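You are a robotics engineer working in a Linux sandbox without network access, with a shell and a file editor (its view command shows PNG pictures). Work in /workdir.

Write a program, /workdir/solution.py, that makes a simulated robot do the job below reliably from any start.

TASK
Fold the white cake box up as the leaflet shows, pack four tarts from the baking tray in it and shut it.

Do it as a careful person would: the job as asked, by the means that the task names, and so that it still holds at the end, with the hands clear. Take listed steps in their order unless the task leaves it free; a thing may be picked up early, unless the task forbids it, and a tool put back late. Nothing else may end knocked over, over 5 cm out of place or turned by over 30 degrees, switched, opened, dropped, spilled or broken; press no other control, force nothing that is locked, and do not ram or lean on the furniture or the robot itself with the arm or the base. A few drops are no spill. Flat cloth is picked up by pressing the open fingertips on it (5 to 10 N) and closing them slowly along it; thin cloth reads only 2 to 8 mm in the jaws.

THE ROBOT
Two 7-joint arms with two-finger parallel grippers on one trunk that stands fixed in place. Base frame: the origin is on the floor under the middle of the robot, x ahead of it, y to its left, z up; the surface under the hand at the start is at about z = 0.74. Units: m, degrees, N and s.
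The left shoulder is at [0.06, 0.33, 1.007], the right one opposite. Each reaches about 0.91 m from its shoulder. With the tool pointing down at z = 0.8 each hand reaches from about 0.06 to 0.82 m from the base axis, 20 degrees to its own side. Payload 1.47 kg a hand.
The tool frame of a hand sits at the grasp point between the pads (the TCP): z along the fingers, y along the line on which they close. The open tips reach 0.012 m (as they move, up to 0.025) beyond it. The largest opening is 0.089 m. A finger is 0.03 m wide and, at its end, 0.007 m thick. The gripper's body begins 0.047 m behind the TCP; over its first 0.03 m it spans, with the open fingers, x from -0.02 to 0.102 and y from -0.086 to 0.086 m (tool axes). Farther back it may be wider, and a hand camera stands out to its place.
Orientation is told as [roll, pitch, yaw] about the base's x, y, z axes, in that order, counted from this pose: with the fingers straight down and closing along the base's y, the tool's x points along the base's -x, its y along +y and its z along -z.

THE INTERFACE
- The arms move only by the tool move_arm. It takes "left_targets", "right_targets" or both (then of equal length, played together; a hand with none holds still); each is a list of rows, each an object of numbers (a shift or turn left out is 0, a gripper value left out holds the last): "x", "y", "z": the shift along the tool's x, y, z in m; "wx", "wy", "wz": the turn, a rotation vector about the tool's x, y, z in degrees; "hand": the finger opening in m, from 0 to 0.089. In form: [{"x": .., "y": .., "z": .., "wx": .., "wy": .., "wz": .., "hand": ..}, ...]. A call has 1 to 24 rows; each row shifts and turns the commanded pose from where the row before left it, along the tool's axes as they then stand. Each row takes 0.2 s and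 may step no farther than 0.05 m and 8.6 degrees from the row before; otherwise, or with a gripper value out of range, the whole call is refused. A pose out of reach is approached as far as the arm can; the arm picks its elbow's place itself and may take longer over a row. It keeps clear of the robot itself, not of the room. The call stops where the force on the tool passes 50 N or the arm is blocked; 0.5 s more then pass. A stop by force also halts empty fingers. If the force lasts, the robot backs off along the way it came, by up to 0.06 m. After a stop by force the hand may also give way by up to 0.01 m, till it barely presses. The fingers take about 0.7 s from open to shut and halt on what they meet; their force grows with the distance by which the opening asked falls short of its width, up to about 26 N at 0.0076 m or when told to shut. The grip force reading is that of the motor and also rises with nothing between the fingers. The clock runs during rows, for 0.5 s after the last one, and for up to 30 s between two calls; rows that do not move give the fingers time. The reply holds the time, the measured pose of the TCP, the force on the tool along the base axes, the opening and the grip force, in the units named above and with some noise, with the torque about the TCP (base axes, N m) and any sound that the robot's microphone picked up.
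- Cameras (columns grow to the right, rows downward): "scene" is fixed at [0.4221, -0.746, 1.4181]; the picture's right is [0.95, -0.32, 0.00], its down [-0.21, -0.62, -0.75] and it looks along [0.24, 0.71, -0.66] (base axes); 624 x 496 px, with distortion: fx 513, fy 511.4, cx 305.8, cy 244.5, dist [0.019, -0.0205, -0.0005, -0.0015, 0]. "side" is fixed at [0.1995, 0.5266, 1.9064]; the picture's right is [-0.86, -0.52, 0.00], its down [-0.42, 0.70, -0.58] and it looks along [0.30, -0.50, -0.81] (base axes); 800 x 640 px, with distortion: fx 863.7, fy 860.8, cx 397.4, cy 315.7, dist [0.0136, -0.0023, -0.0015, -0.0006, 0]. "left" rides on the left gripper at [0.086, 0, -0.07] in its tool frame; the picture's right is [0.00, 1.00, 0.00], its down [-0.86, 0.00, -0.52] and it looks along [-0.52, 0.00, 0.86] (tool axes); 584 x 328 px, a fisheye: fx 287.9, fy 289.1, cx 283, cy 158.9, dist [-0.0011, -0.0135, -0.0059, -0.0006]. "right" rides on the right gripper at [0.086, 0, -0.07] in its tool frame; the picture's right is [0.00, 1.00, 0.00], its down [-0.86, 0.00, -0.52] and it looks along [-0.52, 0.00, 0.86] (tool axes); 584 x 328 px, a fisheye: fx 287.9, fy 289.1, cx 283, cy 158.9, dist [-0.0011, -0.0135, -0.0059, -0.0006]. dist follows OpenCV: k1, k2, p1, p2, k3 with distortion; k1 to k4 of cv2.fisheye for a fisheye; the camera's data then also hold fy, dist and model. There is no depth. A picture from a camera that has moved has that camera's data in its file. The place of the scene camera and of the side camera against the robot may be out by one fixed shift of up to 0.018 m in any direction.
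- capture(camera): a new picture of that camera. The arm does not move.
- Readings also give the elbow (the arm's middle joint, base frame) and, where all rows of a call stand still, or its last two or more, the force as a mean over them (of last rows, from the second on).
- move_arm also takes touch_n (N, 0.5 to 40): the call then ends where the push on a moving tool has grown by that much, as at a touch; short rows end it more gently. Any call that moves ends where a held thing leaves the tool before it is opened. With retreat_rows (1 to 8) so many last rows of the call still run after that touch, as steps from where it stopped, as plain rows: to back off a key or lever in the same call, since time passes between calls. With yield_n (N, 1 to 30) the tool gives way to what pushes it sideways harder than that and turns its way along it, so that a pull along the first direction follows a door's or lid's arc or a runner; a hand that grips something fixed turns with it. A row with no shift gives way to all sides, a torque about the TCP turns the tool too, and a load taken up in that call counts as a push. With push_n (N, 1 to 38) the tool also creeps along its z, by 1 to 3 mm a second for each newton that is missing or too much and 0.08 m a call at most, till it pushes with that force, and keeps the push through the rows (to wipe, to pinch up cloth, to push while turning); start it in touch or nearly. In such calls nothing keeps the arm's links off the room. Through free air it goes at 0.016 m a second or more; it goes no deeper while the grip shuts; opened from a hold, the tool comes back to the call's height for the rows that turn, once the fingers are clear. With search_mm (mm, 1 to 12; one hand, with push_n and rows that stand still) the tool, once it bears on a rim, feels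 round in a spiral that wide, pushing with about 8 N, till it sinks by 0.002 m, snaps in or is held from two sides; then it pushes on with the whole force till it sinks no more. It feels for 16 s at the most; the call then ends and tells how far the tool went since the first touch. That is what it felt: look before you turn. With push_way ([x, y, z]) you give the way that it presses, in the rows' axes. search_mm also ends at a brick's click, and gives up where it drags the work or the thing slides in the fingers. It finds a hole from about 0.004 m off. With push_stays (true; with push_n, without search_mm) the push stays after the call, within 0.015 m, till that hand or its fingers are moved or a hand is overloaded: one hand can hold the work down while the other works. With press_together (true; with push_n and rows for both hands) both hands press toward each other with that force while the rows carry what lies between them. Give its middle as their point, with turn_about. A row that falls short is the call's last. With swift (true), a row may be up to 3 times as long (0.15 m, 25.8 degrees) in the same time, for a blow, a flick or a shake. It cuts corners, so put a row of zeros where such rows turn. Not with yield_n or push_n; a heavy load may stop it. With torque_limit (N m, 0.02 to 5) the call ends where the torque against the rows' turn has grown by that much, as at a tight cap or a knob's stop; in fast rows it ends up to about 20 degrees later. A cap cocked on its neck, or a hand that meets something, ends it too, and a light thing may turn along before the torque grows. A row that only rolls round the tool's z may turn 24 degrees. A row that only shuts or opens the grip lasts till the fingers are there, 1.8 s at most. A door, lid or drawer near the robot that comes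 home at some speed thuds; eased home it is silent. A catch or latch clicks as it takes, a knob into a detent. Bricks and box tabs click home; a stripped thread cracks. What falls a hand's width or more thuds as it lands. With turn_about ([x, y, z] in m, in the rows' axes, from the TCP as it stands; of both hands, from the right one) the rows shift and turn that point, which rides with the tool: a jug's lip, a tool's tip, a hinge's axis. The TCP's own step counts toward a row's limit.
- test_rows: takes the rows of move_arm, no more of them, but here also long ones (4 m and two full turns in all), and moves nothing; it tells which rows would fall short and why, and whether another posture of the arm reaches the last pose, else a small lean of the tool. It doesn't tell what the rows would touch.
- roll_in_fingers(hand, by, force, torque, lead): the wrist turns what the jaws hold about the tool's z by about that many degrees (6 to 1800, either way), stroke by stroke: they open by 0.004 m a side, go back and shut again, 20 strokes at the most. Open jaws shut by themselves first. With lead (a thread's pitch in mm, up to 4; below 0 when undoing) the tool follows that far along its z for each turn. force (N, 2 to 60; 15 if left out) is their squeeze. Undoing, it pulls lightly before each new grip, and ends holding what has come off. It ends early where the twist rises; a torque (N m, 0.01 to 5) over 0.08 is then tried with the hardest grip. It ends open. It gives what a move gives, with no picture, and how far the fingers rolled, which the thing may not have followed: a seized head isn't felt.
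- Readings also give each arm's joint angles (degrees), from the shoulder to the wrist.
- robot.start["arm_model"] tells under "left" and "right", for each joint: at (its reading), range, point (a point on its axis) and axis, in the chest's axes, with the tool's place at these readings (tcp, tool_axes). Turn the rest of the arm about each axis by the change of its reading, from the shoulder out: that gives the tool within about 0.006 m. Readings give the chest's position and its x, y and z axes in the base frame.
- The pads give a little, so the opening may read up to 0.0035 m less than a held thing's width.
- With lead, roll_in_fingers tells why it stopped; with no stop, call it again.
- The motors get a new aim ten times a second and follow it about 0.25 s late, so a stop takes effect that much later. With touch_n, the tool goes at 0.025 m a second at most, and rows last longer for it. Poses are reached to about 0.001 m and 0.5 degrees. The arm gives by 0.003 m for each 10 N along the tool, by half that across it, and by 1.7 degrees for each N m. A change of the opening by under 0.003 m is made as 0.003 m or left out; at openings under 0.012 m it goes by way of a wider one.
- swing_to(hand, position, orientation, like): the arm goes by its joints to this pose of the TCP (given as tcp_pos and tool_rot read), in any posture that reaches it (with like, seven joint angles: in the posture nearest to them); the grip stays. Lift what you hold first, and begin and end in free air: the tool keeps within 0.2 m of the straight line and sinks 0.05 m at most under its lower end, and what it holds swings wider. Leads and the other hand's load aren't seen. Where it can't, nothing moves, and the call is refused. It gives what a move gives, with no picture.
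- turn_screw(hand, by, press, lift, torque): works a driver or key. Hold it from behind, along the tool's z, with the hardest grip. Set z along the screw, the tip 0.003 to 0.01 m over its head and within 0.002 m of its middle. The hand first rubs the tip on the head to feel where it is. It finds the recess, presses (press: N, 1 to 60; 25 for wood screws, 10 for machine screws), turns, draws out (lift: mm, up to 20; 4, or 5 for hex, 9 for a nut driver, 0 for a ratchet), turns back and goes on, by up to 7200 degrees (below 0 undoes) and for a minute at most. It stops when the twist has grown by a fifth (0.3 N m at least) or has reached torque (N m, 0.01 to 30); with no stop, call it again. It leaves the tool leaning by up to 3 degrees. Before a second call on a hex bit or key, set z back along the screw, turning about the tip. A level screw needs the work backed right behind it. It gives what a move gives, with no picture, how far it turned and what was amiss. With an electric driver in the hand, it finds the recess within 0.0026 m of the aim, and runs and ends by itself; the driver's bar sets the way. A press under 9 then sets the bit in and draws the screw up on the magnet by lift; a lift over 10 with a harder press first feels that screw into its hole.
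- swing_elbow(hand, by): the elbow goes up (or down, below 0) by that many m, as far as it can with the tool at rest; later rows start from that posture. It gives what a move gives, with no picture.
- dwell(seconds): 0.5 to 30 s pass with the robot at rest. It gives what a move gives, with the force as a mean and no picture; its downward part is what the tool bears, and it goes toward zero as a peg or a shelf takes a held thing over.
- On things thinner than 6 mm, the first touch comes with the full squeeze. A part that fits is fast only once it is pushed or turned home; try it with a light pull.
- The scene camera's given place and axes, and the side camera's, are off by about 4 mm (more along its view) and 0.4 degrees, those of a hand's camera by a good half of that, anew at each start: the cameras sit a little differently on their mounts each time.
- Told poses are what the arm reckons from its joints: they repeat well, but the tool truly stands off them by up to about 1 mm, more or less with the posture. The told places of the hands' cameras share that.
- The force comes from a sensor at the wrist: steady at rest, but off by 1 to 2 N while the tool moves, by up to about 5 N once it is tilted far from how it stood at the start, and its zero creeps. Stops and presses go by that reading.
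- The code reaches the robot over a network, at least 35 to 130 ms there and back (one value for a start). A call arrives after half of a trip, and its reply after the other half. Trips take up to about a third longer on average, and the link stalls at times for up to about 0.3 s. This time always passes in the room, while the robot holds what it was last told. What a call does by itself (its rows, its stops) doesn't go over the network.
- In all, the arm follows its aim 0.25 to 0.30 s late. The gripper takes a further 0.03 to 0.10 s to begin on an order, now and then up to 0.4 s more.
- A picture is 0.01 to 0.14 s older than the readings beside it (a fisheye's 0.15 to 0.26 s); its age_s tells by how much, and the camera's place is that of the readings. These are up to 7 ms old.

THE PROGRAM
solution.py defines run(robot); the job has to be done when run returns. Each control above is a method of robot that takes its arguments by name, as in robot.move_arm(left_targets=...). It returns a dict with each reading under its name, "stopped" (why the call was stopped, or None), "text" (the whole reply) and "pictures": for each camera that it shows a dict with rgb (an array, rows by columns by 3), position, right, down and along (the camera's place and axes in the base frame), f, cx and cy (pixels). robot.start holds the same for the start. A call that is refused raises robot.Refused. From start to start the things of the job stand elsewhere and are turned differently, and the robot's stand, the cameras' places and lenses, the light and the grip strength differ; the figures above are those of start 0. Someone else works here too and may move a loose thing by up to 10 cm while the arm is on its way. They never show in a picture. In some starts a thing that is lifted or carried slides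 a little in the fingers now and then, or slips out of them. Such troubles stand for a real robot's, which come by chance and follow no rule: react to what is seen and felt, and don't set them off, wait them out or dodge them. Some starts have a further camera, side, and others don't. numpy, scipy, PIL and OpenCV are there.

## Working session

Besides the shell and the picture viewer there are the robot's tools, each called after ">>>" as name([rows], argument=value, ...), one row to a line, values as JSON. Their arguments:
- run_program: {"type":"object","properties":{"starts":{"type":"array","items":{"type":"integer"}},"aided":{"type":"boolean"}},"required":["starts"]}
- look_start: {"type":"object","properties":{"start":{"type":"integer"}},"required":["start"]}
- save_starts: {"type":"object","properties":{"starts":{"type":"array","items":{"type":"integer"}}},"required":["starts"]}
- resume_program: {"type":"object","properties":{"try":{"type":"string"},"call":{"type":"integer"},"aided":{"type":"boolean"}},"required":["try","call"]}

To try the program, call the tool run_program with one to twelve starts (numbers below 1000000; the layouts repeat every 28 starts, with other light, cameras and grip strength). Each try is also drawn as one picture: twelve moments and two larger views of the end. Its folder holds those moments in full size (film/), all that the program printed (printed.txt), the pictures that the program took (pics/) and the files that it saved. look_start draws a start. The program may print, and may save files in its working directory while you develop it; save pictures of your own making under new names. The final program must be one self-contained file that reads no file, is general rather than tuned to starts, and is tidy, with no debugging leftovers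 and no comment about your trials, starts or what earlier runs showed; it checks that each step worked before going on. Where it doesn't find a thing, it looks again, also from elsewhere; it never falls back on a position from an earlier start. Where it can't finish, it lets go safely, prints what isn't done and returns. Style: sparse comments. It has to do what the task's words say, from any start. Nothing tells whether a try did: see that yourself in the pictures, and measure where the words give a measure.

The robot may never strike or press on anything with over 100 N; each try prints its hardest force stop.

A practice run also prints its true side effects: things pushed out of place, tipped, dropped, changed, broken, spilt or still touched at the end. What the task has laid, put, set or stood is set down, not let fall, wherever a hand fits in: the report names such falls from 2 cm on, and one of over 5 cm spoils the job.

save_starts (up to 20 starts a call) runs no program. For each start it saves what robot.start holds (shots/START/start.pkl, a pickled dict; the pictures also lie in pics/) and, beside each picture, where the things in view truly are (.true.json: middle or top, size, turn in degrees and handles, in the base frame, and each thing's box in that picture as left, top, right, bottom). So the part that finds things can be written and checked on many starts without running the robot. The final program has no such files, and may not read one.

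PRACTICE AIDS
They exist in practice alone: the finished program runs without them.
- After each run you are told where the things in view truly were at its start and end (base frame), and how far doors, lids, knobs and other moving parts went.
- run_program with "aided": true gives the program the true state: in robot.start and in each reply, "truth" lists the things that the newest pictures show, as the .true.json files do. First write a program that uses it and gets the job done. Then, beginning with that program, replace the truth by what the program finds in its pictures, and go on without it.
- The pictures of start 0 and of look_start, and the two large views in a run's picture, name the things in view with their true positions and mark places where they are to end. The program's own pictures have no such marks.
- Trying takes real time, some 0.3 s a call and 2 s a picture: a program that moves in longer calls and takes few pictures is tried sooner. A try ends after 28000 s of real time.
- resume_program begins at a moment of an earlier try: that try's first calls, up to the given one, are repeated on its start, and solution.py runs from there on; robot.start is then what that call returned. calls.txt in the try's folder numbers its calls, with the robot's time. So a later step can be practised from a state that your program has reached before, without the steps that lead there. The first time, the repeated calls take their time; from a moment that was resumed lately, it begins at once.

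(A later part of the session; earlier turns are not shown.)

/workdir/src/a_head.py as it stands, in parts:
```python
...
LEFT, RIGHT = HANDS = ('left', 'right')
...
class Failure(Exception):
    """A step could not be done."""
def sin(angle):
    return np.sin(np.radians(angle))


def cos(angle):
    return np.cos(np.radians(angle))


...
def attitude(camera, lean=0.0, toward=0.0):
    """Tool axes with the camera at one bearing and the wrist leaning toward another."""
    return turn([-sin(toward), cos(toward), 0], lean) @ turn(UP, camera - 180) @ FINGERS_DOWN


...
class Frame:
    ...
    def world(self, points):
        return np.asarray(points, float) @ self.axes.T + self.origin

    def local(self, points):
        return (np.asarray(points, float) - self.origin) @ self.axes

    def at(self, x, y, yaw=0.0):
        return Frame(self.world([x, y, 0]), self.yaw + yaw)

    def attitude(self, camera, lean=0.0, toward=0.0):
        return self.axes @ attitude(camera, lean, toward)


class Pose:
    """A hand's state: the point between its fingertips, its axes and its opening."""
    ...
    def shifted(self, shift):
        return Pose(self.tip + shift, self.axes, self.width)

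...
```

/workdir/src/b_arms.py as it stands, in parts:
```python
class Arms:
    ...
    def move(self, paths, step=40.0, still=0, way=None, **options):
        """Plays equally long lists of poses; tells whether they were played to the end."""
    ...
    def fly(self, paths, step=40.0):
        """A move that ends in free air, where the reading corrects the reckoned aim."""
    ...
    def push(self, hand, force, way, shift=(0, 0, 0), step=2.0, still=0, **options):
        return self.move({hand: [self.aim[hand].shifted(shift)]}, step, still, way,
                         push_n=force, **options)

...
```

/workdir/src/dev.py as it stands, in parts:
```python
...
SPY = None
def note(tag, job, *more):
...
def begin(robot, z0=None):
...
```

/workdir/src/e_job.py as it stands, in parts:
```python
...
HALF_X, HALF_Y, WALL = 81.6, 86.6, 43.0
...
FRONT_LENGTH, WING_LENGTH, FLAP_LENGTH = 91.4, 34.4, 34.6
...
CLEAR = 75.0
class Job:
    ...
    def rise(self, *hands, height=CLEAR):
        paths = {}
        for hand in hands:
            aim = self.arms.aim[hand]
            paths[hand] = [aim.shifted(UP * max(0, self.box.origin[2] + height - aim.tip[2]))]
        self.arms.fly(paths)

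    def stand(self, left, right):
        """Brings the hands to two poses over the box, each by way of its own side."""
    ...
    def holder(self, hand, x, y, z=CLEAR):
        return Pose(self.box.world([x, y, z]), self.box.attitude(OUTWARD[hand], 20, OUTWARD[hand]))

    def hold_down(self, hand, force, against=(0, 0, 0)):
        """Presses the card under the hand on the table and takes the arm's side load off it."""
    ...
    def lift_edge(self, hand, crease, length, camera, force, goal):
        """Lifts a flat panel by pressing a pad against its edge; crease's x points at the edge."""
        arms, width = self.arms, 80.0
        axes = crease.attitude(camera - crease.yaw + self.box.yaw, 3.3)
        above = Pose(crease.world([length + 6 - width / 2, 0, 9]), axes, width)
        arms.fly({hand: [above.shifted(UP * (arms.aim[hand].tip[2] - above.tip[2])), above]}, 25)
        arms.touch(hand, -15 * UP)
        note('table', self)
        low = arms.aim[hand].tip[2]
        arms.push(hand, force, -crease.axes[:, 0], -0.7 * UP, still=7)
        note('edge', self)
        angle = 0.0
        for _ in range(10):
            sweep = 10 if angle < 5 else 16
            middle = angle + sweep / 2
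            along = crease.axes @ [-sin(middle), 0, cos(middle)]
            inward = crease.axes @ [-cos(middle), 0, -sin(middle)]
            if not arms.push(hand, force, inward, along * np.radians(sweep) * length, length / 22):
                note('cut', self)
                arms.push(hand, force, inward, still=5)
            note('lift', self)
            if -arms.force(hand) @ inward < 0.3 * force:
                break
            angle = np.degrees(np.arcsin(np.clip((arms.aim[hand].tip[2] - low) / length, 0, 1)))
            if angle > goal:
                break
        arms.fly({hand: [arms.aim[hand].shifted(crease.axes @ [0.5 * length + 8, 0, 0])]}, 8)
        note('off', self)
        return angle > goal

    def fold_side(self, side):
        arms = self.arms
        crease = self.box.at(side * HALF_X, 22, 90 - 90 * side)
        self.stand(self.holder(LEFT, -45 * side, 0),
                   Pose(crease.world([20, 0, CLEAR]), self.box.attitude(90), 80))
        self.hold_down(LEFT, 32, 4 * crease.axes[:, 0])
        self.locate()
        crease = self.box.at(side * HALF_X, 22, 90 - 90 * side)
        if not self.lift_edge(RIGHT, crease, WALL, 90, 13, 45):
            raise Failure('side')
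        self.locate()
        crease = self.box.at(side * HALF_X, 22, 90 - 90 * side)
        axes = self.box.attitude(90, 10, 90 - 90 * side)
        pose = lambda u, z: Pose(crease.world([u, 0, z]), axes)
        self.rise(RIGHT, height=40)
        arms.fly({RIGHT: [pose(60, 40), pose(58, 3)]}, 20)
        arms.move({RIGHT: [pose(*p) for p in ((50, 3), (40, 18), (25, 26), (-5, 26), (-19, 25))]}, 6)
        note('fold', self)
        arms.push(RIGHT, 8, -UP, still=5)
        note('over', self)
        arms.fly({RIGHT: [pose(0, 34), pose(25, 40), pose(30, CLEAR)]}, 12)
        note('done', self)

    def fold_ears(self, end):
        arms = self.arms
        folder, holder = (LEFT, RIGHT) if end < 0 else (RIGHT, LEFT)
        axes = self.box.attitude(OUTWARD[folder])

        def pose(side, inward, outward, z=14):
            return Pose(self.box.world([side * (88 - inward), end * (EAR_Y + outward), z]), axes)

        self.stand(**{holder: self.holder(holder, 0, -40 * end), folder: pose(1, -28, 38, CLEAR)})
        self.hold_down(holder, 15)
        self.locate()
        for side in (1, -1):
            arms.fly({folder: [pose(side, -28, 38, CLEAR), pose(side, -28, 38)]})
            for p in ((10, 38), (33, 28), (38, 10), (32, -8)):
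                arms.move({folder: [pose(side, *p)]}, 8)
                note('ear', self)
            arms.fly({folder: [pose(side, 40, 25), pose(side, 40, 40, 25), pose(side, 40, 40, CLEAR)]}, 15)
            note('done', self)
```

>>> resume_program(try="012_start3", call=17, aided=true)

```text
start 3: the program ran to its end; ended at 168 s after 76 calls; force stops 0; side effects: none; picture: runs/013_start3/film.png
truly, at the start (base frame, m): white cake box middle [0.623, -0.069, 0.745], turned -179.0 degrees; tart middle [0.56, 0.241, 0.761], turned -6.0 degrees; white cake box inside top [0.623, -0.07, 0.747], turned -179.0 degrees; tart middle [0.658, 0.322, 0.761], turned 114.0 degrees; tart middle [0.569, 0.331, 0.761], turned 34.0 degrees; tart middle [0.649, 0.232, 0.761], turned 74.0 degrees; white cake box right side middle [0.52, -0.071, 0.745], turned to 0.0 degrees (shut 90.0, open 0.0); white cake box right front ear middle [0.518, 0.04, 0.745], turned to -0.0 degrees (shut 90.0, open 0.0); white cake box right back ear middle [0.522, -0.178, 0.745], turned to 0.0 degrees (shut 90.0, open 0.0); baking tray middle [0.609, 0.281, 0.748], turned -6.0 degrees; white cake box front wall middle [0.621, 0.04, 0.745], turned to -0.0 degrees (shut 90.0, open 0.0); white cake box wall top middle [0.621, 0.065, 0.745], turned to -0.0 degrees (shut 90.0, open 0.0); white cake box inner wall middle [0.62, 0.089, 0.745], turned to 0.0 degrees (shut 90.0, open 0.0); white cake box back wall middle [0.625, -0.177, 0.745], turned to -0.0 degrees (shut 90.0, open 0.0); white cake box right lid wing middle [0.534, -0.284, 0.745], turned to 0.0 degrees (shut 90.0, open 0.0); white cake box left side middle [0.726, -0.067, 0.745], turned to 0.0 degrees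 (shut 90.0, open 0.0)
truly, at the end (base frame, m): white cake box middle [0.488, -0.181, 0.746], turned -178.0 degrees; tart middle [0.56, 0.241, 0.761], turned -6.0 degrees; white cake box inside top [0.488, -0.183, 0.747], turned -178.0 degrees; tart middle [0.658, 0.322, 0.761], turned 114.0 degrees; tart middle [0.569, 0.331, 0.761], turned 34.0 degrees; tart middle [0.649, 0.232, 0.761], turned 74.0 degrees; white cake box left back ear middle [0.558, -0.27, 0.773], turned to 69.8 degrees (shut 90.0, open 0.0); white cake box right front ear middle [0.421, -0.092, 0.774], turned to 71.7 degrees (shut 90.0, open 0.0); white cake box left front ear middle [0.549, -0.087, 0.775], turned to 72.1 degrees (shut 90.0, open 0.0); white cake box front wall middle [0.484, -0.073, 0.746], turned to 0.0 degrees (shut 90.0, open 0.0); white cake box right side middle [0.4, -0.184, 0.766], turned to 72.4 degrees (shut 90.0, open 0.0); white cake box left side middle [0.577, -0.178, 0.766], turned to 70.0 degrees (shut 90.0, open 0.0); white cake box back wall middle [0.492, -0.289, 0.746], turned to 0.0 degrees (shut 90.0, open 0.0); white cake box wall top middle [0.483, -0.048, 0.746], turned to -0.0 degrees (shut 90.0, open 0.0); white cake box right back ear middle [0.425, -0.275, 0.773], turned to 69.3 degrees (shut 90.0, open 0.0); white cake box inner wall middle [0.483, -0.024, 0.746], turned to -0.0 degrees (shut 90.0, open 0.0)
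truly, parts that move: white cake box right side turns from 90 (shut) to 0 (open) degrees: 0 at the start, 0 to 137.4 on the way, 72.4 at the end; white cake box right front ear turns from 90 (shut) to 0 (open) degrees: -0 at the start, -5.7 to 142.3 on the way, 71.7 at the end; white cake box right back ear turns from 90 (shut) to 0 (open) degrees: 0 at the start, -5.7 to 137.5 on the way, 69.3 at the end; white cake box front wall turns from 90 (shut) to 0 (open) degrees: -0 at the start, -0 to -0 on the way, 0 at the end; white cake box wall top turns from 90 (shut) to 0 (open) degrees: -0 at the start, -0 to -0 on the way, -0 at the end; white cake box inner wall turns from 90 (shut) to 0 (open) degrees: 0 at the start, 0 to 0 on the way, -0 at the end; white cake box back wall turns from 90 (shut) to 0 (open) degrees: -0 at the start, -0 to -0 on the way, 0 at the end; white cake box right lid wing turns from 90 (shut) to 0 (open) degrees: 0 at the start, 0 to 0 on the way, 0 at the end
```

```bash
/workdir/L
```

```text
/workdir/runs/013_start3 23:50:40 calls 93
7 hold L(-46.8,-0.0,7.7)F(6.1,-4.8,32.9) R(101.9,22.7,75.2)F(-0.3,0.0,0.2)w81.3 box(0,0,1,0,0) 
8 ease L(-46.7,-0.1,7.8)F(-4.5,2.8,28.9) box(0,0,1,0,0) 
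10 table R(91.3,22.1,2.3)F(0.1,0.2,0.4)w81.3 box(0,0,1,0,0) 
11 edge R(82.3,22.3,0.5)F(12.2,-1.9,5.9)w83.2 box(0,0,1,0,0) 
12 lift R(82.0,22.6,5.1)F(12.4,-1.0,-1.3)w82.4 box(0,0,1,0,0) rs=5
13 lift R(80.4,23.2,11.7)F(12.0,-0.7,-1.3)w82.4 box(-1,0,1,1,0) rs=14
14 lift R(74.5,23.1,23.9)F(12.0,1.9,1.2)w82.8 box(-1,0,1,1,0) rs=33
15 lift R(63.8,23.4,35.3)F(10.2,2.4,5.5)w82.8 box(-1,0,1,1,0) rs=54
16 off R(87.3,22.1,35.5)F(-0.2,0.2,0.1)w80.3 box(-1,0,1,1,0) rs=23
19 fold R(65.5,22.6,25.1)F(4.2,0.3,0.9) box(0,0,1,0,0) rs=132
20 over L(-46.3,0.6,7.8)F(-3.6,1.8,31.1) R(63.1,22.6,22.9)F(4.1,1.1,7.2) box(0,0,1,0,0) rbe=-6 rfe=-6 rs=137
21 done R(110.5,22.0,71.3)F(-0.3,0.3,0.3) box(0,0,1,0,0) rbe=-1 rfe=-1 rs=74
26 hold L(44.6,0.2,7.9)F(4.1,-3.4,31.9) R(-100.7,22.4,75.9)F(-0.1,0.1,-0.1)w80.0 box(6,-4,1,0,0) 
27 ease L(44.7,0.1,7.8)F(3.6,-0.3,30.9) box(6,-4,1,0,0) 
29 table R(-90.4,22.2,2.0)F(0.5,-0.0,1.3)w80.0 box(0,0,1,0,0) 
30 edge R(-82.3,22.8,4.7)F(-12.5,-0.6,-0.7)w82.4 box(0,0,1,0,0) ls=5
31 lift R(-81.1,22.9,10.9)F(-13.1,-0.2,-2.2)w82.0 box(0,1,1,0,0) ls=14
32 lift R(-75.0,23.1,23.5)F(-11.5,0.6,0.6)w82.0 box(0,1,1,0,0) ls=32
33 lift R(-65.8,23.2,33.3)F(-11.3,1.4,5.1)w82.8 box(0,1,1,0,0) ls=51
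34 off R(-86.2,22.4,25.2)F(-0.2,-0.1,-0.1)w80.0 box(0,1,1,0,0) ls=22
37 fold R(-65.6,22.6,27.7)F(-5.1,-0.4,0.5) box(0,0,1,0,0) ls=128
38 over R(-65.2,21.9,22.6)F(-2.5,-0.8,4.9) box(0,0,1,0,0) ls=134
39 done R(-109.8,21.9,70.4)F(-0.0,-0.6,-0.2) box(0,0,1,0,0) ls=72
44 hold L(115.4,-121.1,75.2)F(-0.1,0.4,-0.2) R(-0.7,40.6,7.3)F(-0.6,-0.8,14.0) box(3,-4,1,0,0) 
46 ear L(78.3,-121.0,13.6)F(1.4,0.6,-0.1) box(0,0,1,0,0) rfe=29 rs=90
47 ear L(54.4,-110.9,14.0)F(0.7,-0.1,-0.1) box(0,0,1,0,0) rfe=73 rs=87
48 ear L(49.5,-92.8,13.7)F(0.1,-0.5,0.1) box(0,0,1,0,0) rfe=108 rs=80
49 ear L(55.6,-74.5,14.9)F(-0.4,-0.1,0.4) box(0,0,1,0,0) rfe=142 rs=72
50 done L(47.4,-123.2,75.4)F(0.0,0.4,-0.1) box(0,0,1,0,0) rfe=72
52 ear L(-77.6,-121.3,13.3)F(-1.0,0.3,-0.3) box(0,0,1,0,0) lfe=36 ls=89
53 ear L(-54.9,-111.0,13.9)F(-0.5,-0.3,0.0) box(0,0,1,0,0) lfe=75 ls=87
54 ear L(-49.9,-92.9,14.1)F(0.1,-0.3,0.3) box(0,0,1,0,0) lfe=106 ls=78
55 ear L(-56.4,-75.1,14.0)F(0.6,0.4,0.1) box(0,0,1,0,0) lfe=138 ls=69
56 done L(-47.8,-122.5,74.2)F(-0.1,0.2,0.0) box(0,0,1,0,0) lfe=72
61 hold L(-0.7,-40.1,7.9)F(1.7,-0.2,14.6) R(116.1,121.2,75.1)F(-0.7,-0.1,0.1) box(0,0,1,0,0) 
63 ear R(78.5,121.1,14.0)F(0.9,-0.1,0.0) box(0,0,1,0,0) rbe=32 rs=90
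64 ear R(55.0,110.9,14.7)F(0.3,0.5,0.3) box(0,0,1,0,0) rbe=72 rs=86
65 ear R(49.5,93.4,14.4)F(0.0,1.1,0.3) box(0,0,1,0,0) rbe=103 rs=80
66 ear R(55.6,74.9,14.2)F(-0.8,0.1,0.4) box(0,0,1,0,0) rbe=138 rs=74
67 done R(48.1,123.3,75.2)F(-0.3,-0.1,0.0) box(0,0,1,0,0) rbe=69 rs=72
69 ear R(-78.2,121.1,14.1)F(-1.5,0.3,0.0) box(0,0,1,0,0) lbe=32 ls=88
70 ear R(-55.0,111.3,14.4)F(-1.1,0.5,0.0) box(0,0,1,0,0) lbe=71
71 ear R(-49.6,93.1,13.8)F(-0.4,0.7,0.5) box(0,0,1,0,0) lbe=104 ls=78
72 ear R(-55.5,74.9,13.9)F(0.0,0.8,0.0) box(0,0,1,0,0) lbe=139 ls=71
73 done R(-47.9,123.3,75.1)F(-0.4,0.0,-0.3) box(0,0,1,0,0) lbe=70
74 end L(1.6,-41.5,108.9)F(-0.1,0.6,0.0) R(-47.7,123.1,119.6)F(-0.5,-0.1,-0.2) box(1,-1,2,0,0) 
026_scene.png 118_right.png 119_left.png 
```

View /workdir/runs/013_start3/film.png

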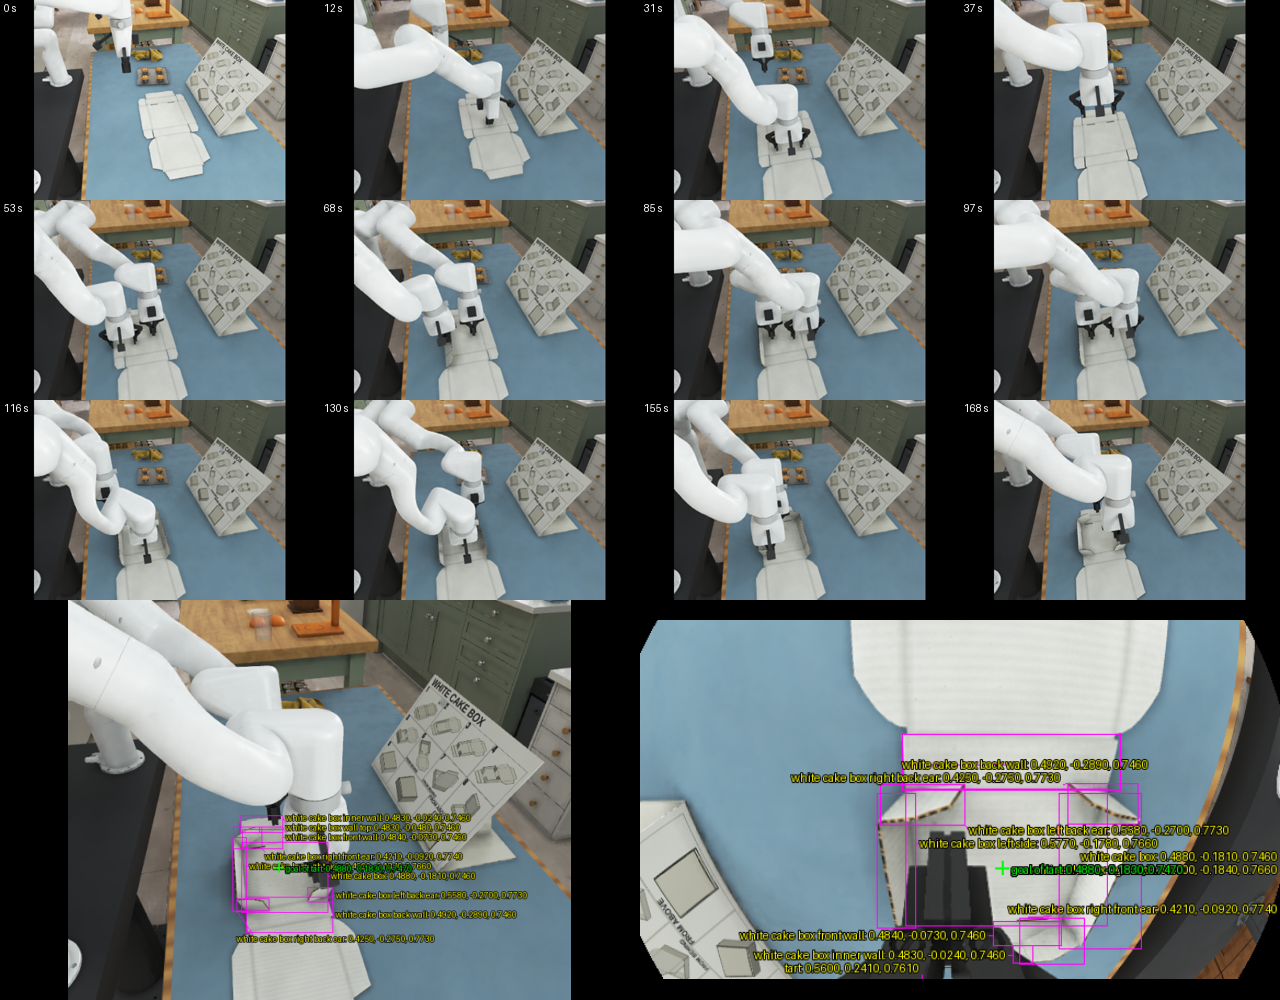

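```bash
cd /workdir && cat >> src/e_job.py <<'E'

    def fold_front(self):
        arms = self.arms
        crease = self.box.at(0, -HALF_Y, -90)
        self.stand(Pose(crease.world([60, 0, CLEAR]), self.box.attitude(180), 80),
                   self.holder(RIGHT, 0, 45))
        self.hold_down(RIGHT, 24)
        self.locate()
        crease = self.box.at(0, -HALF_Y, -90)
        if not self.lift_edge(LEFT, crease, FRONT_LENGTH, 180, 7, 55):
            raise Failure('front')
        self.locate()
        crease = self.box.at(0, -HALF_Y, -90)

        def pose(inner, z, width=46):
            return Pose(crease.world([inner + width / 2, 0, z]), self.box.attitude(180), width)

        arms.fly({LEFT: [pose(115, 80), pose(112, 18)]}, 25)
        for p in ((92, 20), (72, 50), (45, 64), (10, 72), (-8, 73), (-24, 64), (-36, 47), (-35, 33, 42), (-27, 21, 32), (-18, 14, 22)):
            arms.move({LEFT: [pose(*p)]}, 6)
            note('roll', self)
        SPY.capture(camera='left')
        self.rise(RIGHT)
        note('free', self)
        for p in ((-14, 12, 16), (-10, 12, 12), (-3.5, 12, 0)):
            arms.move({LEFT: [pose(*p)]}, 3, still=3)
            note('pinch', self, arms.reading['left_grip_force'])
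        arms.move({LEFT: [pose(-18, 12, 30)]}, still=2)
        note('open', self)
        self.rise(LEFT)
        note('done', self)
E
cat > e.py <<'E'
def run(robot):
    j=begin(robot,744); a=j.arms
    SPY.capture(camera='left')
    j.fold_front()
    j.rise(*HANDS,height=120)
    note('end',j)
    SPY.capture(camera='right');SPY.capture(camera='left')
E
./mk
```

```text
(no output)
```

>>> resume_program(try="013_start3", call=91, aided=true)

```text
start 3: the program crashed; ended at 194 s after 17 calls; force stops 0; side effects: tart box is still touched; picture: runs/014_start3/film.png
truly, at the start (base frame, m): white cake box middle [0.623, -0.069, 0.745], turned -179.0 degrees; tart middle [0.56, 0.241, 0.761], turned -6.0 degrees; white cake box inside top [0.623, -0.07, 0.747], turned -179.0 degrees; tart middle [0.658, 0.322, 0.761], turned 114.0 degrees; tart middle [0.569, 0.331, 0.761], turned 34.0 degrees; tart middle [0.649, 0.232, 0.761], turned 74.0 degrees; white cake box right side middle [0.52, -0.071, 0.745], turned to 0.0 degrees (shut 90.0, open 0.0); white cake box right front ear middle [0.518, 0.04, 0.745], turned to -0.0 degrees (shut 90.0, open 0.0); white cake box right back ear middle [0.522, -0.178, 0.745], turned to 0.0 degrees (shut 90.0, open 0.0); baking tray middle [0.609, 0.281, 0.748], turned -6.0 degrees; white cake box front wall middle [0.621, 0.04, 0.745], turned to -0.0 degrees (shut 90.0, open 0.0); white cake box wall top middle [0.621, 0.065, 0.745], turned to -0.0 degrees (shut 90.0, open 0.0); white cake box inner wall middle [0.62, 0.089, 0.745], turned to 0.0 degrees (shut 90.0, open 0.0); white cake box back wall middle [0.625, -0.177, 0.745], turned to -0.0 degrees (shut 90.0, open 0.0); white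 cake box right lid wing middle [0.534, -0.284, 0.745], turned to 0.0 degrees (shut 90.0, open 0.0); white cake box left side middle [0.726, -0.067, 0.745], turned to 0.0 degrees (shut 90.0, open 0.0)
truly, at the end (base frame, m): white cake box middle [0.489, -0.182, 0.745], turned -178.0 degrees; tart middle [0.56, 0.241, 0.761], turned -6.0 degrees; white cake box inside top [0.489, -0.184, 0.747], turned -178.0 degrees; tart middle [0.658, 0.322, 0.761], turned 114.0 degrees; tart middle [0.569, 0.331, 0.761], turned 34.0 degrees; tart middle [0.649, 0.232, 0.761], turned 74.0 degrees; white cake box back wall middle [0.492, -0.29, 0.745], turned to 0.0 degrees (shut 90.0, open 0.0); white cake box inner wall middle [0.483, -0.027, 0.764], turned to -1.2 degrees (shut 90.0, open 0.0); white cake box left back ear middle [0.559, -0.271, 0.773], turned to 69.8 degrees (shut 90.0, open 0.0); white cake box right back ear middle [0.425, -0.276, 0.773], turned to 69.3 degrees (shut 90.0, open 0.0); white cake box wall top middle [0.484, -0.05, 0.757], turned to 2.1 degrees (shut 90.0, open 0.0); white cake box front wall middle [0.485, -0.074, 0.751], turned to 14.7 degrees (shut 90.0, open 0.0); white cake box right front ear middle [0.422, -0.093, 0.774], turned to 71.7 degrees (shut 90.0, open 0.0); white cake box left side middle [0.577, -0.179, 0.766], turned to 70.0 degrees (shut 90.0, open 0.0); white cake box right side middle [0.401, -0.185, 0.766], turned to 72.4 degrees (shut 90.0, open 0.0); white cake box left front ear middle [0.55, -0.088, 0.775], turned to 72.1 degrees (shut 90.0, open 0.0)
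truly, parts that move: white cake box right side turns from 90 (shut) to 0 (open) degrees: 0 at the start, 0 to 137.4 on the way, 72.4 at the end; white cake box right front ear turns from 90 (shut) to 0 (open) degrees: -0 at the start, -5.7 to 142.3 on the way, 71.7 at the end; white cake box right back ear turns from 90 (shut) to 0 (open) degrees: 0 at the start, -5.7 to 137.5 on the way, 69.3 at the end; white cake box front wall turns from 90 (shut) to 0 (open) degrees: -0 at the start, -0 to 29.5 on the way, 14.7 at the end; white cake box wall top turns from 90 (shut) to 0 (open) degrees: -0 at the start, -0 to 15 on the way, 2.1 at the end; white cake box inner wall turns from 90 (shut) to 0 (open) degrees: 0 at the start, -1.2 to 13.5 on the way, -1.2 at the end; white cake box back wall turns from 90 (shut) to 0 (open) degrees: -0 at the start, -0 to -0 on the way, 0 at the end; white cake box right lid wing turns from 90 (shut) to 0 (open) degrees: 0 at the start, 0 to 0 on the way, 0 at the end
Traceback (most recent call last):
  File "solution.py", line 390, in run
    j.fold_front()
    ~~~~~~~~~~~~^^
  File "solution.py", line 307, in fold_front
    raise Failure('front')
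<run_path>.Failure: front
```

```bash
/workdir/L
```

```text
/workdir/runs/014_start3 23:55:45 calls 108
8 hold L(0.4,-146.9,75.7)F(0.1,0.3,0.1)w79.6 R(-0.9,44.2,7.3)F(0.3,-3.6,22.8) box(0,0,1,0,0) lbe=70 lfe=72 ls=70 rbe=69 rfe=72 rs=72
9 ease R(-0.9,44.3,7.3)F(1.5,-0.5,23.5) box(0,0,1,0,0) 
11 table L(0.9,-145.0,2.8)F(0.0,0.3,0.6)w79.6 box(0,0,1,0,0) 
12 edge L(-0.3,-137.0,1.8)F(1.7,-7.2,3.0)w81.3 box(0,0,1,0,0) 
13 lift L(-0.1,-135.8,16.0)F(0.6,-5.9,0.4)w80.9 box(0,1,1,0,0) fw=5 iw=4 wt=4
14 lift L(-0.2,-126.3,41.2)F(0.6,-5.3,0.7)w80.9 box(0,1,1,0,0) fw=15 iw=11 wt=12
15 lift L(-0.5,-109.6,63.2)F(1.1,-4.4,2.4)w80.9 box(0,1,1,0,0) fw=30 iw=14 wt=15
16 lift L(0.9,-85.9,77.8)F(-0.5,0.5,-0.4)w79.6 box(-1,1,1,0,0) fw=15 iw=-1 wt=2
17 off L(0.3,-140.3,77.6)F(0.1,0.4,0.1)w79.6 box(-1,1,1,0,0) 
120_scene.png 121_left.png 
```

```bash
cd /workdir && python3 - <<'E'
s=open('src/e_job.py').read()
s=s.replace("FRONT_LENGTH, 180, 7, 55)","FRONT_LENGTH, 180, 7, 38)")
s=s.replace("""        def pose(inner, z, width=46):
            return Pose(crease.world([inner + width / 2, 0, z]), self.box.attitude(180), width)

        arms.fly({LEFT: [pose(115, 80), pose(112, 18)]}, 25)
        for p in ((92, 20), (72, 50), (45, 64), (10, 72), (-8, 73), (-24, 64), (-36, 47), (-35, 33, 42), (-27, 21, 32), (-18, 14, 22)):
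""","""        def pose(inner, z, width=0, lean=0):
            return Pose(crease.world([inner + width / 2, 0, z]), self.box.attitude(180, lean, -90), width)

        arms.fly({LEFT: [pose(112, 50, 0, 20), pose(106, 4, 0, 20)]}, 25)
        for p in ((93, 4,0,20), (80, 30,0,20), (55, 55,0,15), (25, 68), (-6, 73,46), (-24, 64,46), (-36, 47,46), (-35, 33, 42), (-27, 21, 32), (-18, 14, 22)):
""")
open('src/e_job.py','w').write(s)
E
./mk
```

```text
(no output)
```

>>> resume_program(try="013_start3", call=91, aided=true)

```text
start 3: the program ran to its end; ended at 231 s after 37 calls; force stops 0; side effects: none; picture: runs/015_start3/film.png
truly, at the start (base frame, m): white cake box middle [0.623, -0.069, 0.745], turned -179.0 degrees; tart middle [0.56, 0.241, 0.761], turned -6.0 degrees; white cake box inside top [0.623, -0.07, 0.747], turned -179.0 degrees; tart middle [0.658, 0.322, 0.761], turned 114.0 degrees; tart middle [0.569, 0.331, 0.761], turned 34.0 degrees; tart middle [0.649, 0.232, 0.761], turned 74.0 degrees; white cake box right side middle [0.52, -0.071, 0.745], turned to 0.0 degrees (shut 90.0, open 0.0); white cake box right front ear middle [0.518, 0.04, 0.745], turned to -0.0 degrees (shut 90.0, open 0.0); white cake box right back ear middle [0.522, -0.178, 0.745], turned to 0.0 degrees (shut 90.0, open 0.0); baking tray middle [0.609, 0.281, 0.748], turned -6.0 degrees; white cake box front wall middle [0.621, 0.04, 0.745], turned to -0.0 degrees (shut 90.0, open 0.0); white cake box wall top middle [0.621, 0.065, 0.745], turned to -0.0 degrees (shut 90.0, open 0.0); white cake box inner wall middle [0.62, 0.089, 0.745], turned to 0.0 degrees (shut 90.0, open 0.0); white cake box back wall middle [0.625, -0.177, 0.745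], turned to -0.0 degrees (shut 90.0, open 0.0); white cake box right lid wing middle [0.534, -0.284, 0.745], turned to 0.0 degrees (shut 90.0, open 0.0); white cake box left side middle [0.726, -0.067, 0.745], turned to 0.0 degrees (shut 90.0, open 0.0)
truly, at the end (base frame, m): white cake box middle [0.489, -0.197, 0.746], turned -178.0 degrees; tart middle [0.56, 0.241, 0.761], turned -6.0 degrees; white cake box inside top [0.489, -0.199, 0.747], turned -178.0 degrees; tart middle [0.658, 0.322, 0.761], turned 114.0 degrees; tart middle [0.649, 0.232, 0.761], turned 74.0 degrees; white cake box inner wall middle [0.486, -0.088, 0.808], turned to 2.5 degrees (shut 90.0, open 0.0); white cake box wall top middle [0.485, -0.086, 0.784], turned to 40.1 degrees (shut 90.0, open 0.0); white cake box front wall middle [0.486, -0.098, 0.763], turned to 54.1 degrees (shut 90.0, open 0.0); white cake box right front ear middle [0.424, -0.109, 0.773], turned to 76.1 degrees (shut 90.0, open 0.0); white cake box left front ear middle [0.549, -0.105, 0.774], turned to 74.8 degrees (shut 90.0, open 0.0); white cake box right back ear middle [0.426, -0.291, 0.772], turned to 69.2 degrees (shut 90.0, open 0.0); white cake box left back ear middle [0.558, -0.287, 0.773], turned to 69.7 degrees (shut 90.0, open 0.0); white cake box right side middle [0.401, -0.2, 0.766], turned to 73.7 degrees (shut 90.0, open 0.0); white cake box left side middle [0.577, -0.194, 0.766], turned to 71.7 degrees (shut 90.0, open 0.0); white cake box back wall middle [0.492, -0.305, 0.745], turned to -0.0 degrees (shut 90.0, open 0.0); white cake box lid middle [0.495, -0.408, 0.745], turned to 0.0 degrees (shut 90.0, open 0.0)
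truly, parts that move: white cake box right side turns from 90 (shut) to 0 (open) degrees: 0 at the start, 0 to 78.6 on the way, 73.7 at the end; white cake box right front ear turns from 90 (shut) to 0 (open) degrees: -0 at the start, -0 to 129.7 on the way, 76.1 at the end; white cake box right back ear turns from 90 (shut) to 0 (open) degrees: 0 at the start, 0 to 69.3 on the way, 69.2 at the end; white cake box front wall turns from 90 (shut) to 0 (open) degrees: -0 at the start, -0 to 96.1 on the way, 54.1 at the end; white cake box wall top turns from 90 (shut) to 0 (open) degrees: -0 at the start, -1.4 to 74.3 on the way, 40.1 at the end; white cake box inner wall turns from 90 (shut) to 0 (open) degrees: 0 at the start, -2.2 to 13.5 on the way, 2.5 at the end; white cake box back wall turns from 90 (shut) to 0 (open) degrees: -0 at the start, -0 to -0 on the way, -0 at the end; white cake box right lid wing turns from 90 (shut) to 0 (open) degrees: 0 at the start, 0 to 0 on the way, 0 at the end
```

```bash
/workdir/L
```

```text
/workdir/runs/015_start3 23:58:07 calls 128
8 hold L(-0.2,-146.8,75.3)F(0.1,0.4,0.2)w79.6 R(-0.5,44.6,7.3)F(2.9,-2.4,24.3) box(0,0,1,0,0) lbe=70 lfe=72 ls=70 rbe=69 rfe=72 rs=72
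9 ease R(-0.5,44.7,7.3)F(-0.1,-0.8,22.8) box(0,0,1,0,0) 
11 table L(0.0,-144.4,2.9)F(0.0,0.3,0.3)w79.6 box(0,0,1,0,0) 
12 edge L(-0.6,-137.2,1.9)F(1.9,-7.0,2.7)w81.3 box(0,0,1,0,0) 
13 lift L(-0.4,-135.8,16.1)F(0.9,-6.0,0.4)w80.9 box(0,1,1,0,0) fw=5 iw=4 wt=4
14 lift L(-0.4,-126.6,40.5)F(1.0,-5.4,0.7)w80.9 box(0,1,1,0,0) fw=14 iw=11 wt=12
15 lift L(-0.6,-110.0,62.9)F(1.6,-4.7,2.6)w80.9 box(0,1,1,0,0) fw=29 iw=14 wt=15
16 off L(-0.5,-160.8,62.7)F(0.0,0.5,0.2)w79.6 box(0,1,1,0,0) fw=7 iw=-1 wt=-1
18 roll L(-0.3,-182.2,3.0)F(1.2,-4.3,0.6) box(0,0,1,0,0) 
19 roll L(-1.5,-173.3,30.0)F(1.7,-9.8,3.3) R(-0.5,45.2,7.1)F(-0.6,0.4,22.6) box(-1,1,1,0,0) fw=17 iw=7 wt=8
20 roll L(-1.9,-144.0,56.1)F(-0.0,-3.6,2.9) box(-1,1,1,0,0) fw=24 iw=13 wt=40
21 roll L(-1.3,-113.3,68.6)F(0.0,-2.4,1.8) box(-1,1,1,0,0) fw=43 wt=55
22 roll L(-0.2,-103.9,73.6)F(-0.9,-1.2,1.4)w46.0 box(-1,1,1,0,0) fw=70 iw=9 lfe=81 ls=68 rfe=81 rs=69 wt=50
23 roll L(0.1,-84.9,66.6)F(-1.0,-0.6,3.2)w46.8 box(-1,1,1,0,0) fw=78 lfe=91 rfe=90 wt=52
24 roll L(0.0,-70.9,51.4)F(0.1,0.3,4.4)w48.4 box(-1,1,1,0,0) iw=13 lfe=96 rfe=94 wt=59
25 roll L(-0.4,-66.3,48.0)F(3.4,0.2,19.1)w43.9 box(-1,1,1,0,0) fw=82 iw=6 lfe=113 ls=74 rfe=110 rs=76 wt=74
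26 roll L(-0.7,-72.3,39.2)F(8.2,-7.2,26.7)w36.4 box(-1,1,1,0,0) fw=96 iw=-0 lfe=127 ls=78 rfe=129 rs=78 wt=70
27 roll L(-0.7,-72.1,38.8)F(10.1,-5.8,35.6)w36.4 box(-1,1,1,0,0) iw=-2
29 free R(5.4,43.5,61.0)F(-0.4,-0.3,-0.2) box(-1,1,1,0,0) wt=72
30 pinch L(-0.9,-72.2,36.5)F(10.4,-5.8,34.2)w40.4 box(-1,1,1,0,0) lfe=129 17.6
31 pinch L(-0.9,-72.9,33.0)F(4.5,1.5,25.8)w47.6 box(-1,1,1,0,0) iw=0 16.0
32 pinch L(-1.1,-79.8,18.8)F(1.2,-0.2,10.0)w60.8 box(-1,1,1,0,0) fw=93 iw=3 lfe=117 ls=76 rfe=116 rs=76 wt=63 8.9
33 open L(-1.5,-79.2,20.5)F(0.7,0.3,11.0)w59.2 box(-1,1,1,0,0) lfe=114 rfe=113 wt=60
   ! 34 stopped in row 3 (left hand): the held thing left the tool; the commanded pose is now the measured one
34 done L(0.3,-83.9,74.4)F(0.1,-0.0,0.4)w30.8 box(-0,15,2,0,0) fw=56 lfe=76 ls=72 rfe=77 rs=74 wt=41
35 end L(0.8,-84.4,120.0)F(0.2,0.3,0.1)w29.6 R(4.5,43.7,119.3)F(-0.2,-0.6,-0.5) box(-0,15,2,0,0) 
121_scene.png 122_left.png 150_left.png 160_right.png 161_left.png 
```

```bash
cd /workdir && cat > M <<'E'
#!/usr/bin/env python3
import sys,glob,cv2,numpy as np
d=sorted(glob.glob('/workdir/runs/*'))[-1]
a=sys.argv[1:]
if a and a[0].startswith('@'): d=glob.glob('/workdir/runs/'+a[0][1:]+'*')[0]; a=a[1:]
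fs=[]
for n in a: fs+=sorted(glob.glob(f'{d}/pics/{n}*.png'))+sorted(glob.glob(f'{d}/{n}*.png'))
ims=[]
for f in fs:
    im=cv2.imread(f); s=584/im.shape[1]; im=cv2.resize(im,None,fx=s,fy=s); cv2.putText(im,f.split('/')[-1],(5,15),0,0.5,(0,0,255)); ims.append(im)
n=2 if len(ims)<5 else 3
while len(ims)%n: ims.append(ims[-1]*0)
rows=[]
for i in range(0,len(ims),n):
    h=max(x.shape[0] for x in ims[i:i+n]); rows.append(np.hstack([np.pad(x,((0,h-x.shape[0]),(0,0),(0,0))) for x in ims[i:i+n]]))
cv2.imwrite('/workdir/v/m.png',np.vstack(rows))
E
chmod +x M; ./M 122 150 160 161
```

```text
(no output)
```

View /workdir/v/m.png

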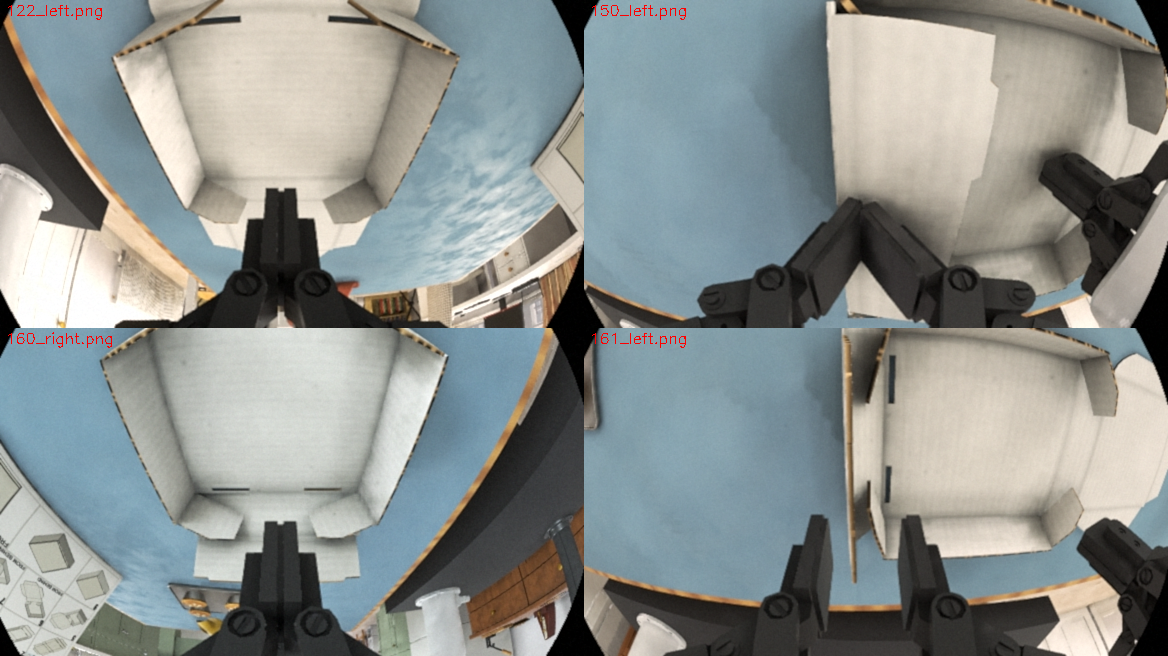

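```bash
cd /workdir && python3 - <<'E'
s=open('src/e_job.py').read()
s=s.replace("""        arms.fly({hand: [arms.aim[hand].shifted(crease.axes @ [0.5 * length + 8, 0, 0])]}, 8)
        note('off', self)
""","")
s=s.replace("""            raise Failure('side')
""","""            raise Failure('side')
        arms.fly({RIGHT: [arms.aim[RIGHT].shifted(crease.axes @ [30, 0, 0])]}, 8)
""")
s=s.replace("for p in ((10, 38), (33, 28), (38, 10), (32, -8)):","for p in ((10, 38), (33, 28), (38, 10), (32, -8)) if end>0 else ((10, 38), (33, 28), (38, 18 if side>0 else 6)):")
i=s.index("        self.locate()\n        crease = self.box.at(0, -HALF_Y, -90)\n\n        def pose(inner")
s=s[:i]+'''
        def outer(u, z, lean):
            middle = crease.world([u - 40 * cos(lean), 0, z + 40 * sin(lean)])
            return Pose(middle, self.box.attitude(180, lean, -90), 80)

        def pose(inner, z, width=0, lean=0):
            return Pose(crease.world([inner + width / 2, 0, z]), self.box.attitude(180, lean, -90), width)

        u, _, z = crease.local(arms.aim[LEFT].tip) + [40, 0, -2.3]
        for p in ((u - 4, z, 30), (45, 63, 30), (25, 62, 30), (10, 59, 30), (-1, 56, 30)):
            arms.move({LEFT: [outer(*p)]}, 5)
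            note('up', self)
        SPY.capture(camera='left')
        arms.fly({LEFT: [outer(75, 60, 30), outer(85, 90, 20)]}, 12)
        note('off', self)
        arms.fly({LEFT: [pose(90, 80, 0, 20), pose(78, 46, 0, 20)]}, 25)
        for p in ((55, 50,0,20), (25, 66,0,10), (4, 73,46), (-10, 72,46), (-24, 64,46), (-36, 47,46), (-35, 38, 46)):
            arms.move({LEFT: [pose(*p)]}, 6)
            note('roll', self)
        SPY.capture(camera='left')
        for p in ((-33, 30, 42), (-27, 21, 32), (-18, 14, 22)):
            arms.move({LEFT: [pose(*p)]}, 6)
            note('roll', self)
        SPY.capture(camera='left')
        self.rise(RIGHT)
        note('free', self)
        for p in ((-14, 12, 16), (-10, 12, 12), (-3.5, 12, 0)):
            arms.move({LEFT: [pose(*p)]}, 3, still=3)
            note('pinch', self, arms.reading['left_grip_force'])
        arms.move({LEFT: [pose(-18, 12, 30)]}, still=2)
        note('open', self)
        self.rise(LEFT)
        note('done', self)
'''
open('src/e_job.py','w').write(s)
E
cat > e.py <<'E'
def run(robot):
    j=begin(robot,744); a=j.arms
    SPY.capture(camera='left')
    j.fold_ears(-1)
    j.fold_ears(1)
    j.fold_front()
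    j.rise(*HANDS,height=120)
    note('end',j)
    SPY.capture(camera='left')
E
./mk
```

```text
(no output)
```

>>> resume_program(try="013_start3", call=56, aided=true)

```text
start 3: the program crashed; ended at 184 s after 47 calls; force stops 0; side effects: tart box is still touched; picture: runs/016_start3/film.png
truly, at the start (base frame, m): white cake box middle [0.623, -0.069, 0.745], turned -179.0 degrees; tart middle [0.56, 0.241, 0.761], turned -6.0 degrees; white cake box inside top [0.623, -0.07, 0.747], turned -179.0 degrees; tart middle [0.658, 0.322, 0.761], turned 114.0 degrees; tart middle [0.569, 0.331, 0.761], turned 34.0 degrees; tart middle [0.649, 0.232, 0.761], turned 74.0 degrees; white cake box right side middle [0.52, -0.071, 0.745], turned to 0.0 degrees (shut 90.0, open 0.0); white cake box right front ear middle [0.518, 0.04, 0.745], turned to -0.0 degrees (shut 90.0, open 0.0); white cake box right back ear middle [0.522, -0.178, 0.745], turned to 0.0 degrees (shut 90.0, open 0.0); baking tray middle [0.609, 0.281, 0.748], turned -6.0 degrees; white cake box front wall middle [0.621, 0.04, 0.745], turned to -0.0 degrees (shut 90.0, open 0.0); white cake box wall top middle [0.621, 0.065, 0.745], turned to -0.0 degrees (shut 90.0, open 0.0); white cake box inner wall middle [0.62, 0.089, 0.745], turned to 0.0 degrees (shut 90.0, open 0.0); white cake box back wall middle [0.625, -0.177, 0.745], turned to -0.0 degrees (shut 90.0, open 0.0); white cake box right lid wing middle [0.534, -0.284, 0.745], turned to 0.0 degrees (shut 90.0, open 0.0); white cake box left side middle [0.726, -0.067, 0.745], turned to 0.0 degrees (shut 90.0, open 0.0)
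truly, at the end (base frame, m): white cake box middle [0.489, -0.181, 0.745], turned -178.0 degrees; tart middle [0.56, 0.241, 0.761], turned -6.0 degrees; white cake box inside top [0.489, -0.183, 0.747], turned -178.0 degrees; tart middle [0.658, 0.322, 0.761], turned 114.0 degrees; tart middle [0.569, 0.331, 0.761], turned 34.0 degrees; tart middle [0.649, 0.232, 0.761], turned 74.0 degrees; white cake box back wall middle [0.493, -0.289, 0.745], turned to 0.0 degrees (shut 90.0, open 0.0); white cake box front wall middle [0.485, -0.073, 0.747], turned to 4.3 degrees (shut 90.0, open 0.0); white cake box left back ear middle [0.559, -0.271, 0.773], turned to 69.4 degrees (shut 90.0, open 0.0); white cake box wall top middle [0.485, -0.048, 0.749], turned to 1.3 degrees (shut 90.0, open 0.0); white cake box right back ear middle [0.423, -0.275, 0.774], turned to 69.2 degrees (shut 90.0, open 0.0); white cake box left front ear middle [0.554, -0.08, 0.773], turned to 54.5 degrees (shut 90.0, open 0.0); white cake box inner wall middle [0.484, -0.024, 0.751], turned to -1.2 degrees (shut 90.0, open 0.0); white cake box right front ear middle [0.413, -0.081, 0.773], turned to 43.0 degrees (shut 90.0, open 0.0); white cake box left side middle [0.578, -0.178, 0.766], turned to 70.5 degrees (shut 90.0, open 0.0); white cake box right side middle [0.399, -0.184, 0.765], turned to 66.6 degrees (shut 90.0, open 0.0)
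truly, parts that move: white cake box right side turns from 90 (shut) to 0 (open) degrees: 0 at the start, 0 to 137.4 on the way, 66.6 at the end; white cake box right front ear turns from 90 (shut) to 0 (open) degrees: -0 at the start, -5.7 to 88.4 on the way, 43 at the end; white cake box right back ear turns from 90 (shut) to 0 (open) degrees: 0 at the start, -5.7 to 137.4 on the way, 69.2 at the end; white cake box front wall turns from 90 (shut) to 0 (open) degrees: -0 at the start, -0 to 14.7 on the way, 4.3 at the end; white cake box wall top turns from 90 (shut) to 0 (open) degrees: -0 at the start, -0 to 12.1 on the way, 1.3 at the end; white cake box inner wall turns from 90 (shut) to 0 (open) degrees: 0 at the start, -1.2 to 10.8 on the way, -1.2 at the end; white cake box back wall turns from 90 (shut) to 0 (open) degrees: -0 at the start, -0 to -0 on the way, 0 at the end; white cake box right lid wing turns from 90 (shut) to 0 (open) degrees: 0 at the start, 0 to 0 on the way, 0 at the end
Traceback (most recent call last):
  File "solution.py", line 404, in run
    j.fold_front()
    ~~~~~~~~~~~~^^
  File "solution.py", line 306, in fold_front
    raise Failure('front')
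<run_path>.Failure: front
```

```bash
/workdir/L
```

```text
/workdir/runs/016_start3 00:03:38 calls 103
8 hold L(115.6,-122.1,74.9)F(0.0,0.5,-0.2) R(0.4,40.8,7.4)F(-0.3,-0.9,14.0) box(2,-5,1,0,0) ls=71 rs=73
10 ear L(77.2,-121.7,14.1)F(1.0,-0.3,0.2) box(0,0,1,0,0) rfe=30 rs=90
11 ear L(54.5,-111.5,14.1)F(0.3,-0.2,0.5) box(0,0,1,0,0) rfe=72 rs=88
12 ear L(50.0,-101.6,13.7)F(0.3,-0.3,0.0) box(0,0,1,0,0) rfe=88 rs=83
13 done L(47.8,-123.8,75.4)F(0.1,0.5,0.0) box(0,0,1,0,0) rfe=43 rs=73
15 ear L(-78.5,-121.5,13.9)F(-1.3,0.3,-0.3) R(-1.4,45.9,7.4)F(2.3,-0.7,17.5) box(0,0,1,0,0) lfe=35 ls=88
16 ear L(-55.5,-111.7,14.1)F(-0.8,-0.2,0.0) R(-1.4,46.0,7.4)F(-0.2,-1.3,14.3) box(0,0,1,0,0) lfe=72
17 ear L(-49.3,-89.1,14.1)F(-0.2,-0.1,0.1) box(0,0,1,0,0) lfe=111 ls=77
18 done L(-47.7,-123.4,75.3)F(0.0,0.5,-0.2) box(0,0,1,0,0) lfe=55 ls=70
23 hold L(-1.1,-40.2,7.7)F(1.3,0.1,14.4) R(116.0,121.1,74.7)F(-0.7,-0.2,-0.1) box(1,1,1,0,0) 
25 ear R(78.2,122.0,14.0)F(0.7,-0.1,0.3) box(0,0,1,0,0) rbe=31 rs=89
26 ear R(55.1,111.2,14.0)F(-0.2,0.6,0.6) box(0,0,1,0,0) rbe=71 rs=87
27 ear R(49.9,93.4,14.5)F(-0.6,0.8,0.6) box(0,0,1,0,0) rbe=102 rs=81
28 ear R(56.2,75.5,14.0)F(-0.7,0.7,0.3) box(0,0,1,0,0) rbe=137 rs=74
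29 done R(48.2,123.1,74.6)F(-0.3,-0.2,0.0) box(0,0,1,0,0) rbe=69 rs=72
31 ear R(-78.0,121.5,14.0)F(-1.5,-0.0,-0.2) box(0,0,1,0,0) lbe=32 ls=89
32 ear R(-55.2,111.1,14.1)F(-1.1,0.6,0.1) box(0,0,1,0,0) lbe=71
33 ear R(-49.6,93.3,13.9)F(-0.5,0.9,0.4) box(0,0,1,0,0) lbe=103 ls=78
34 ear R(-56.3,75.4,13.9)F(0.0,0.8,0.0) box(0,0,1,0,0) lbe=138 ls=71
35 done R(-47.8,123.4,74.8)F(-0.4,-0.1,-0.2) box(0,0,1,0,0) lbe=70
40 hold L(0.4,-146.1,76.3)F(0.0,0.5,0.1)w79.6 R(0.0,45.4,7.3)F(2.9,-2.4,24.3) box(-0,-2,1,0,0) 
41 ease R(0.0,45.3,7.3)F(-0.1,-0.6,22.9) box(-0,-2,1,0,0) 
43 table L(0.5,-144.5,2.7)F(0.0,0.1,1.0)w79.6 box(0,0,1,0,0) 
44 edge L(-0.4,-136.8,2.1)F(1.7,-7.0,2.4)w81.3 box(0,1,1,0,0) 
45 lift L(-0.5,-135.5,16.2)F(0.9,-5.8,0.3)w80.9 box(0,1,1,0,0) fw=5 iw=4 wt=4
46 lift L(-0.5,-125.7,41.2)F(0.7,-5.3,0.6)w80.9 box(0,1,1,0,0) fw=15 iw=11 wt=12
47 lift L(0.2,-106.4,61.9)F(0.0,0.4,0.2)w79.6 box(0,1,1,0,0) fw=4 iw=-1 rs=67 wt=1
077_scene.png 078_left.png 
```

```bash
cd /workdir && python3 - <<'E'
s=open('src/e_job.py').read()
s=s.replace("sweep = 10 if angle < 5 else 16","sweep = 10 if angle < 5 else min(16, goal + 3 - angle)")
s=s.replace("return angle > goal","return angle > 0.65 * goal")
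s=s.replace("FRONT_LENGTH, 180, 7, 38)","FRONT_LENGTH, 180, 7, 30)")
i=s.index("        u, _, z = crease.local(arms.aim[LEFT].tip)")
k=s.index("        SPY.capture(camera='left')\n        arms.fly({LEFT: [outer(75")
s=s[:i]+'''        arms.fly({LEFT: [outer(105, 40, 8), outer(97, 2.3, 12)]}, 12)
        note('rest', self)
        arms.push(LEFT, 4, -crease.axes[:, 0], still=6)
        note('edge', self)
        for p in ((86, 22, 22), (77, 42, 30), (62, 57, 30), (45, 63, 30), (25, 62, 30), (10, 59, 30), (-1, 56, 30)):
            arms.move({LEFT: [outer(*p)]}, 5)
            note('up', self)
'''+s[k:]
open('src/e_job.py','w').write(s)
E
cat > e.py <<'E'
def run(robot):
    j=begin(robot,744); a=j.arms
    SPY.capture(camera='left')
    j.fold_front()
    j.rise(*HANDS,height=120)
    note('end',j)
    SPY.capture(camera='left')
E
./mk
```

```text
(no output)
```

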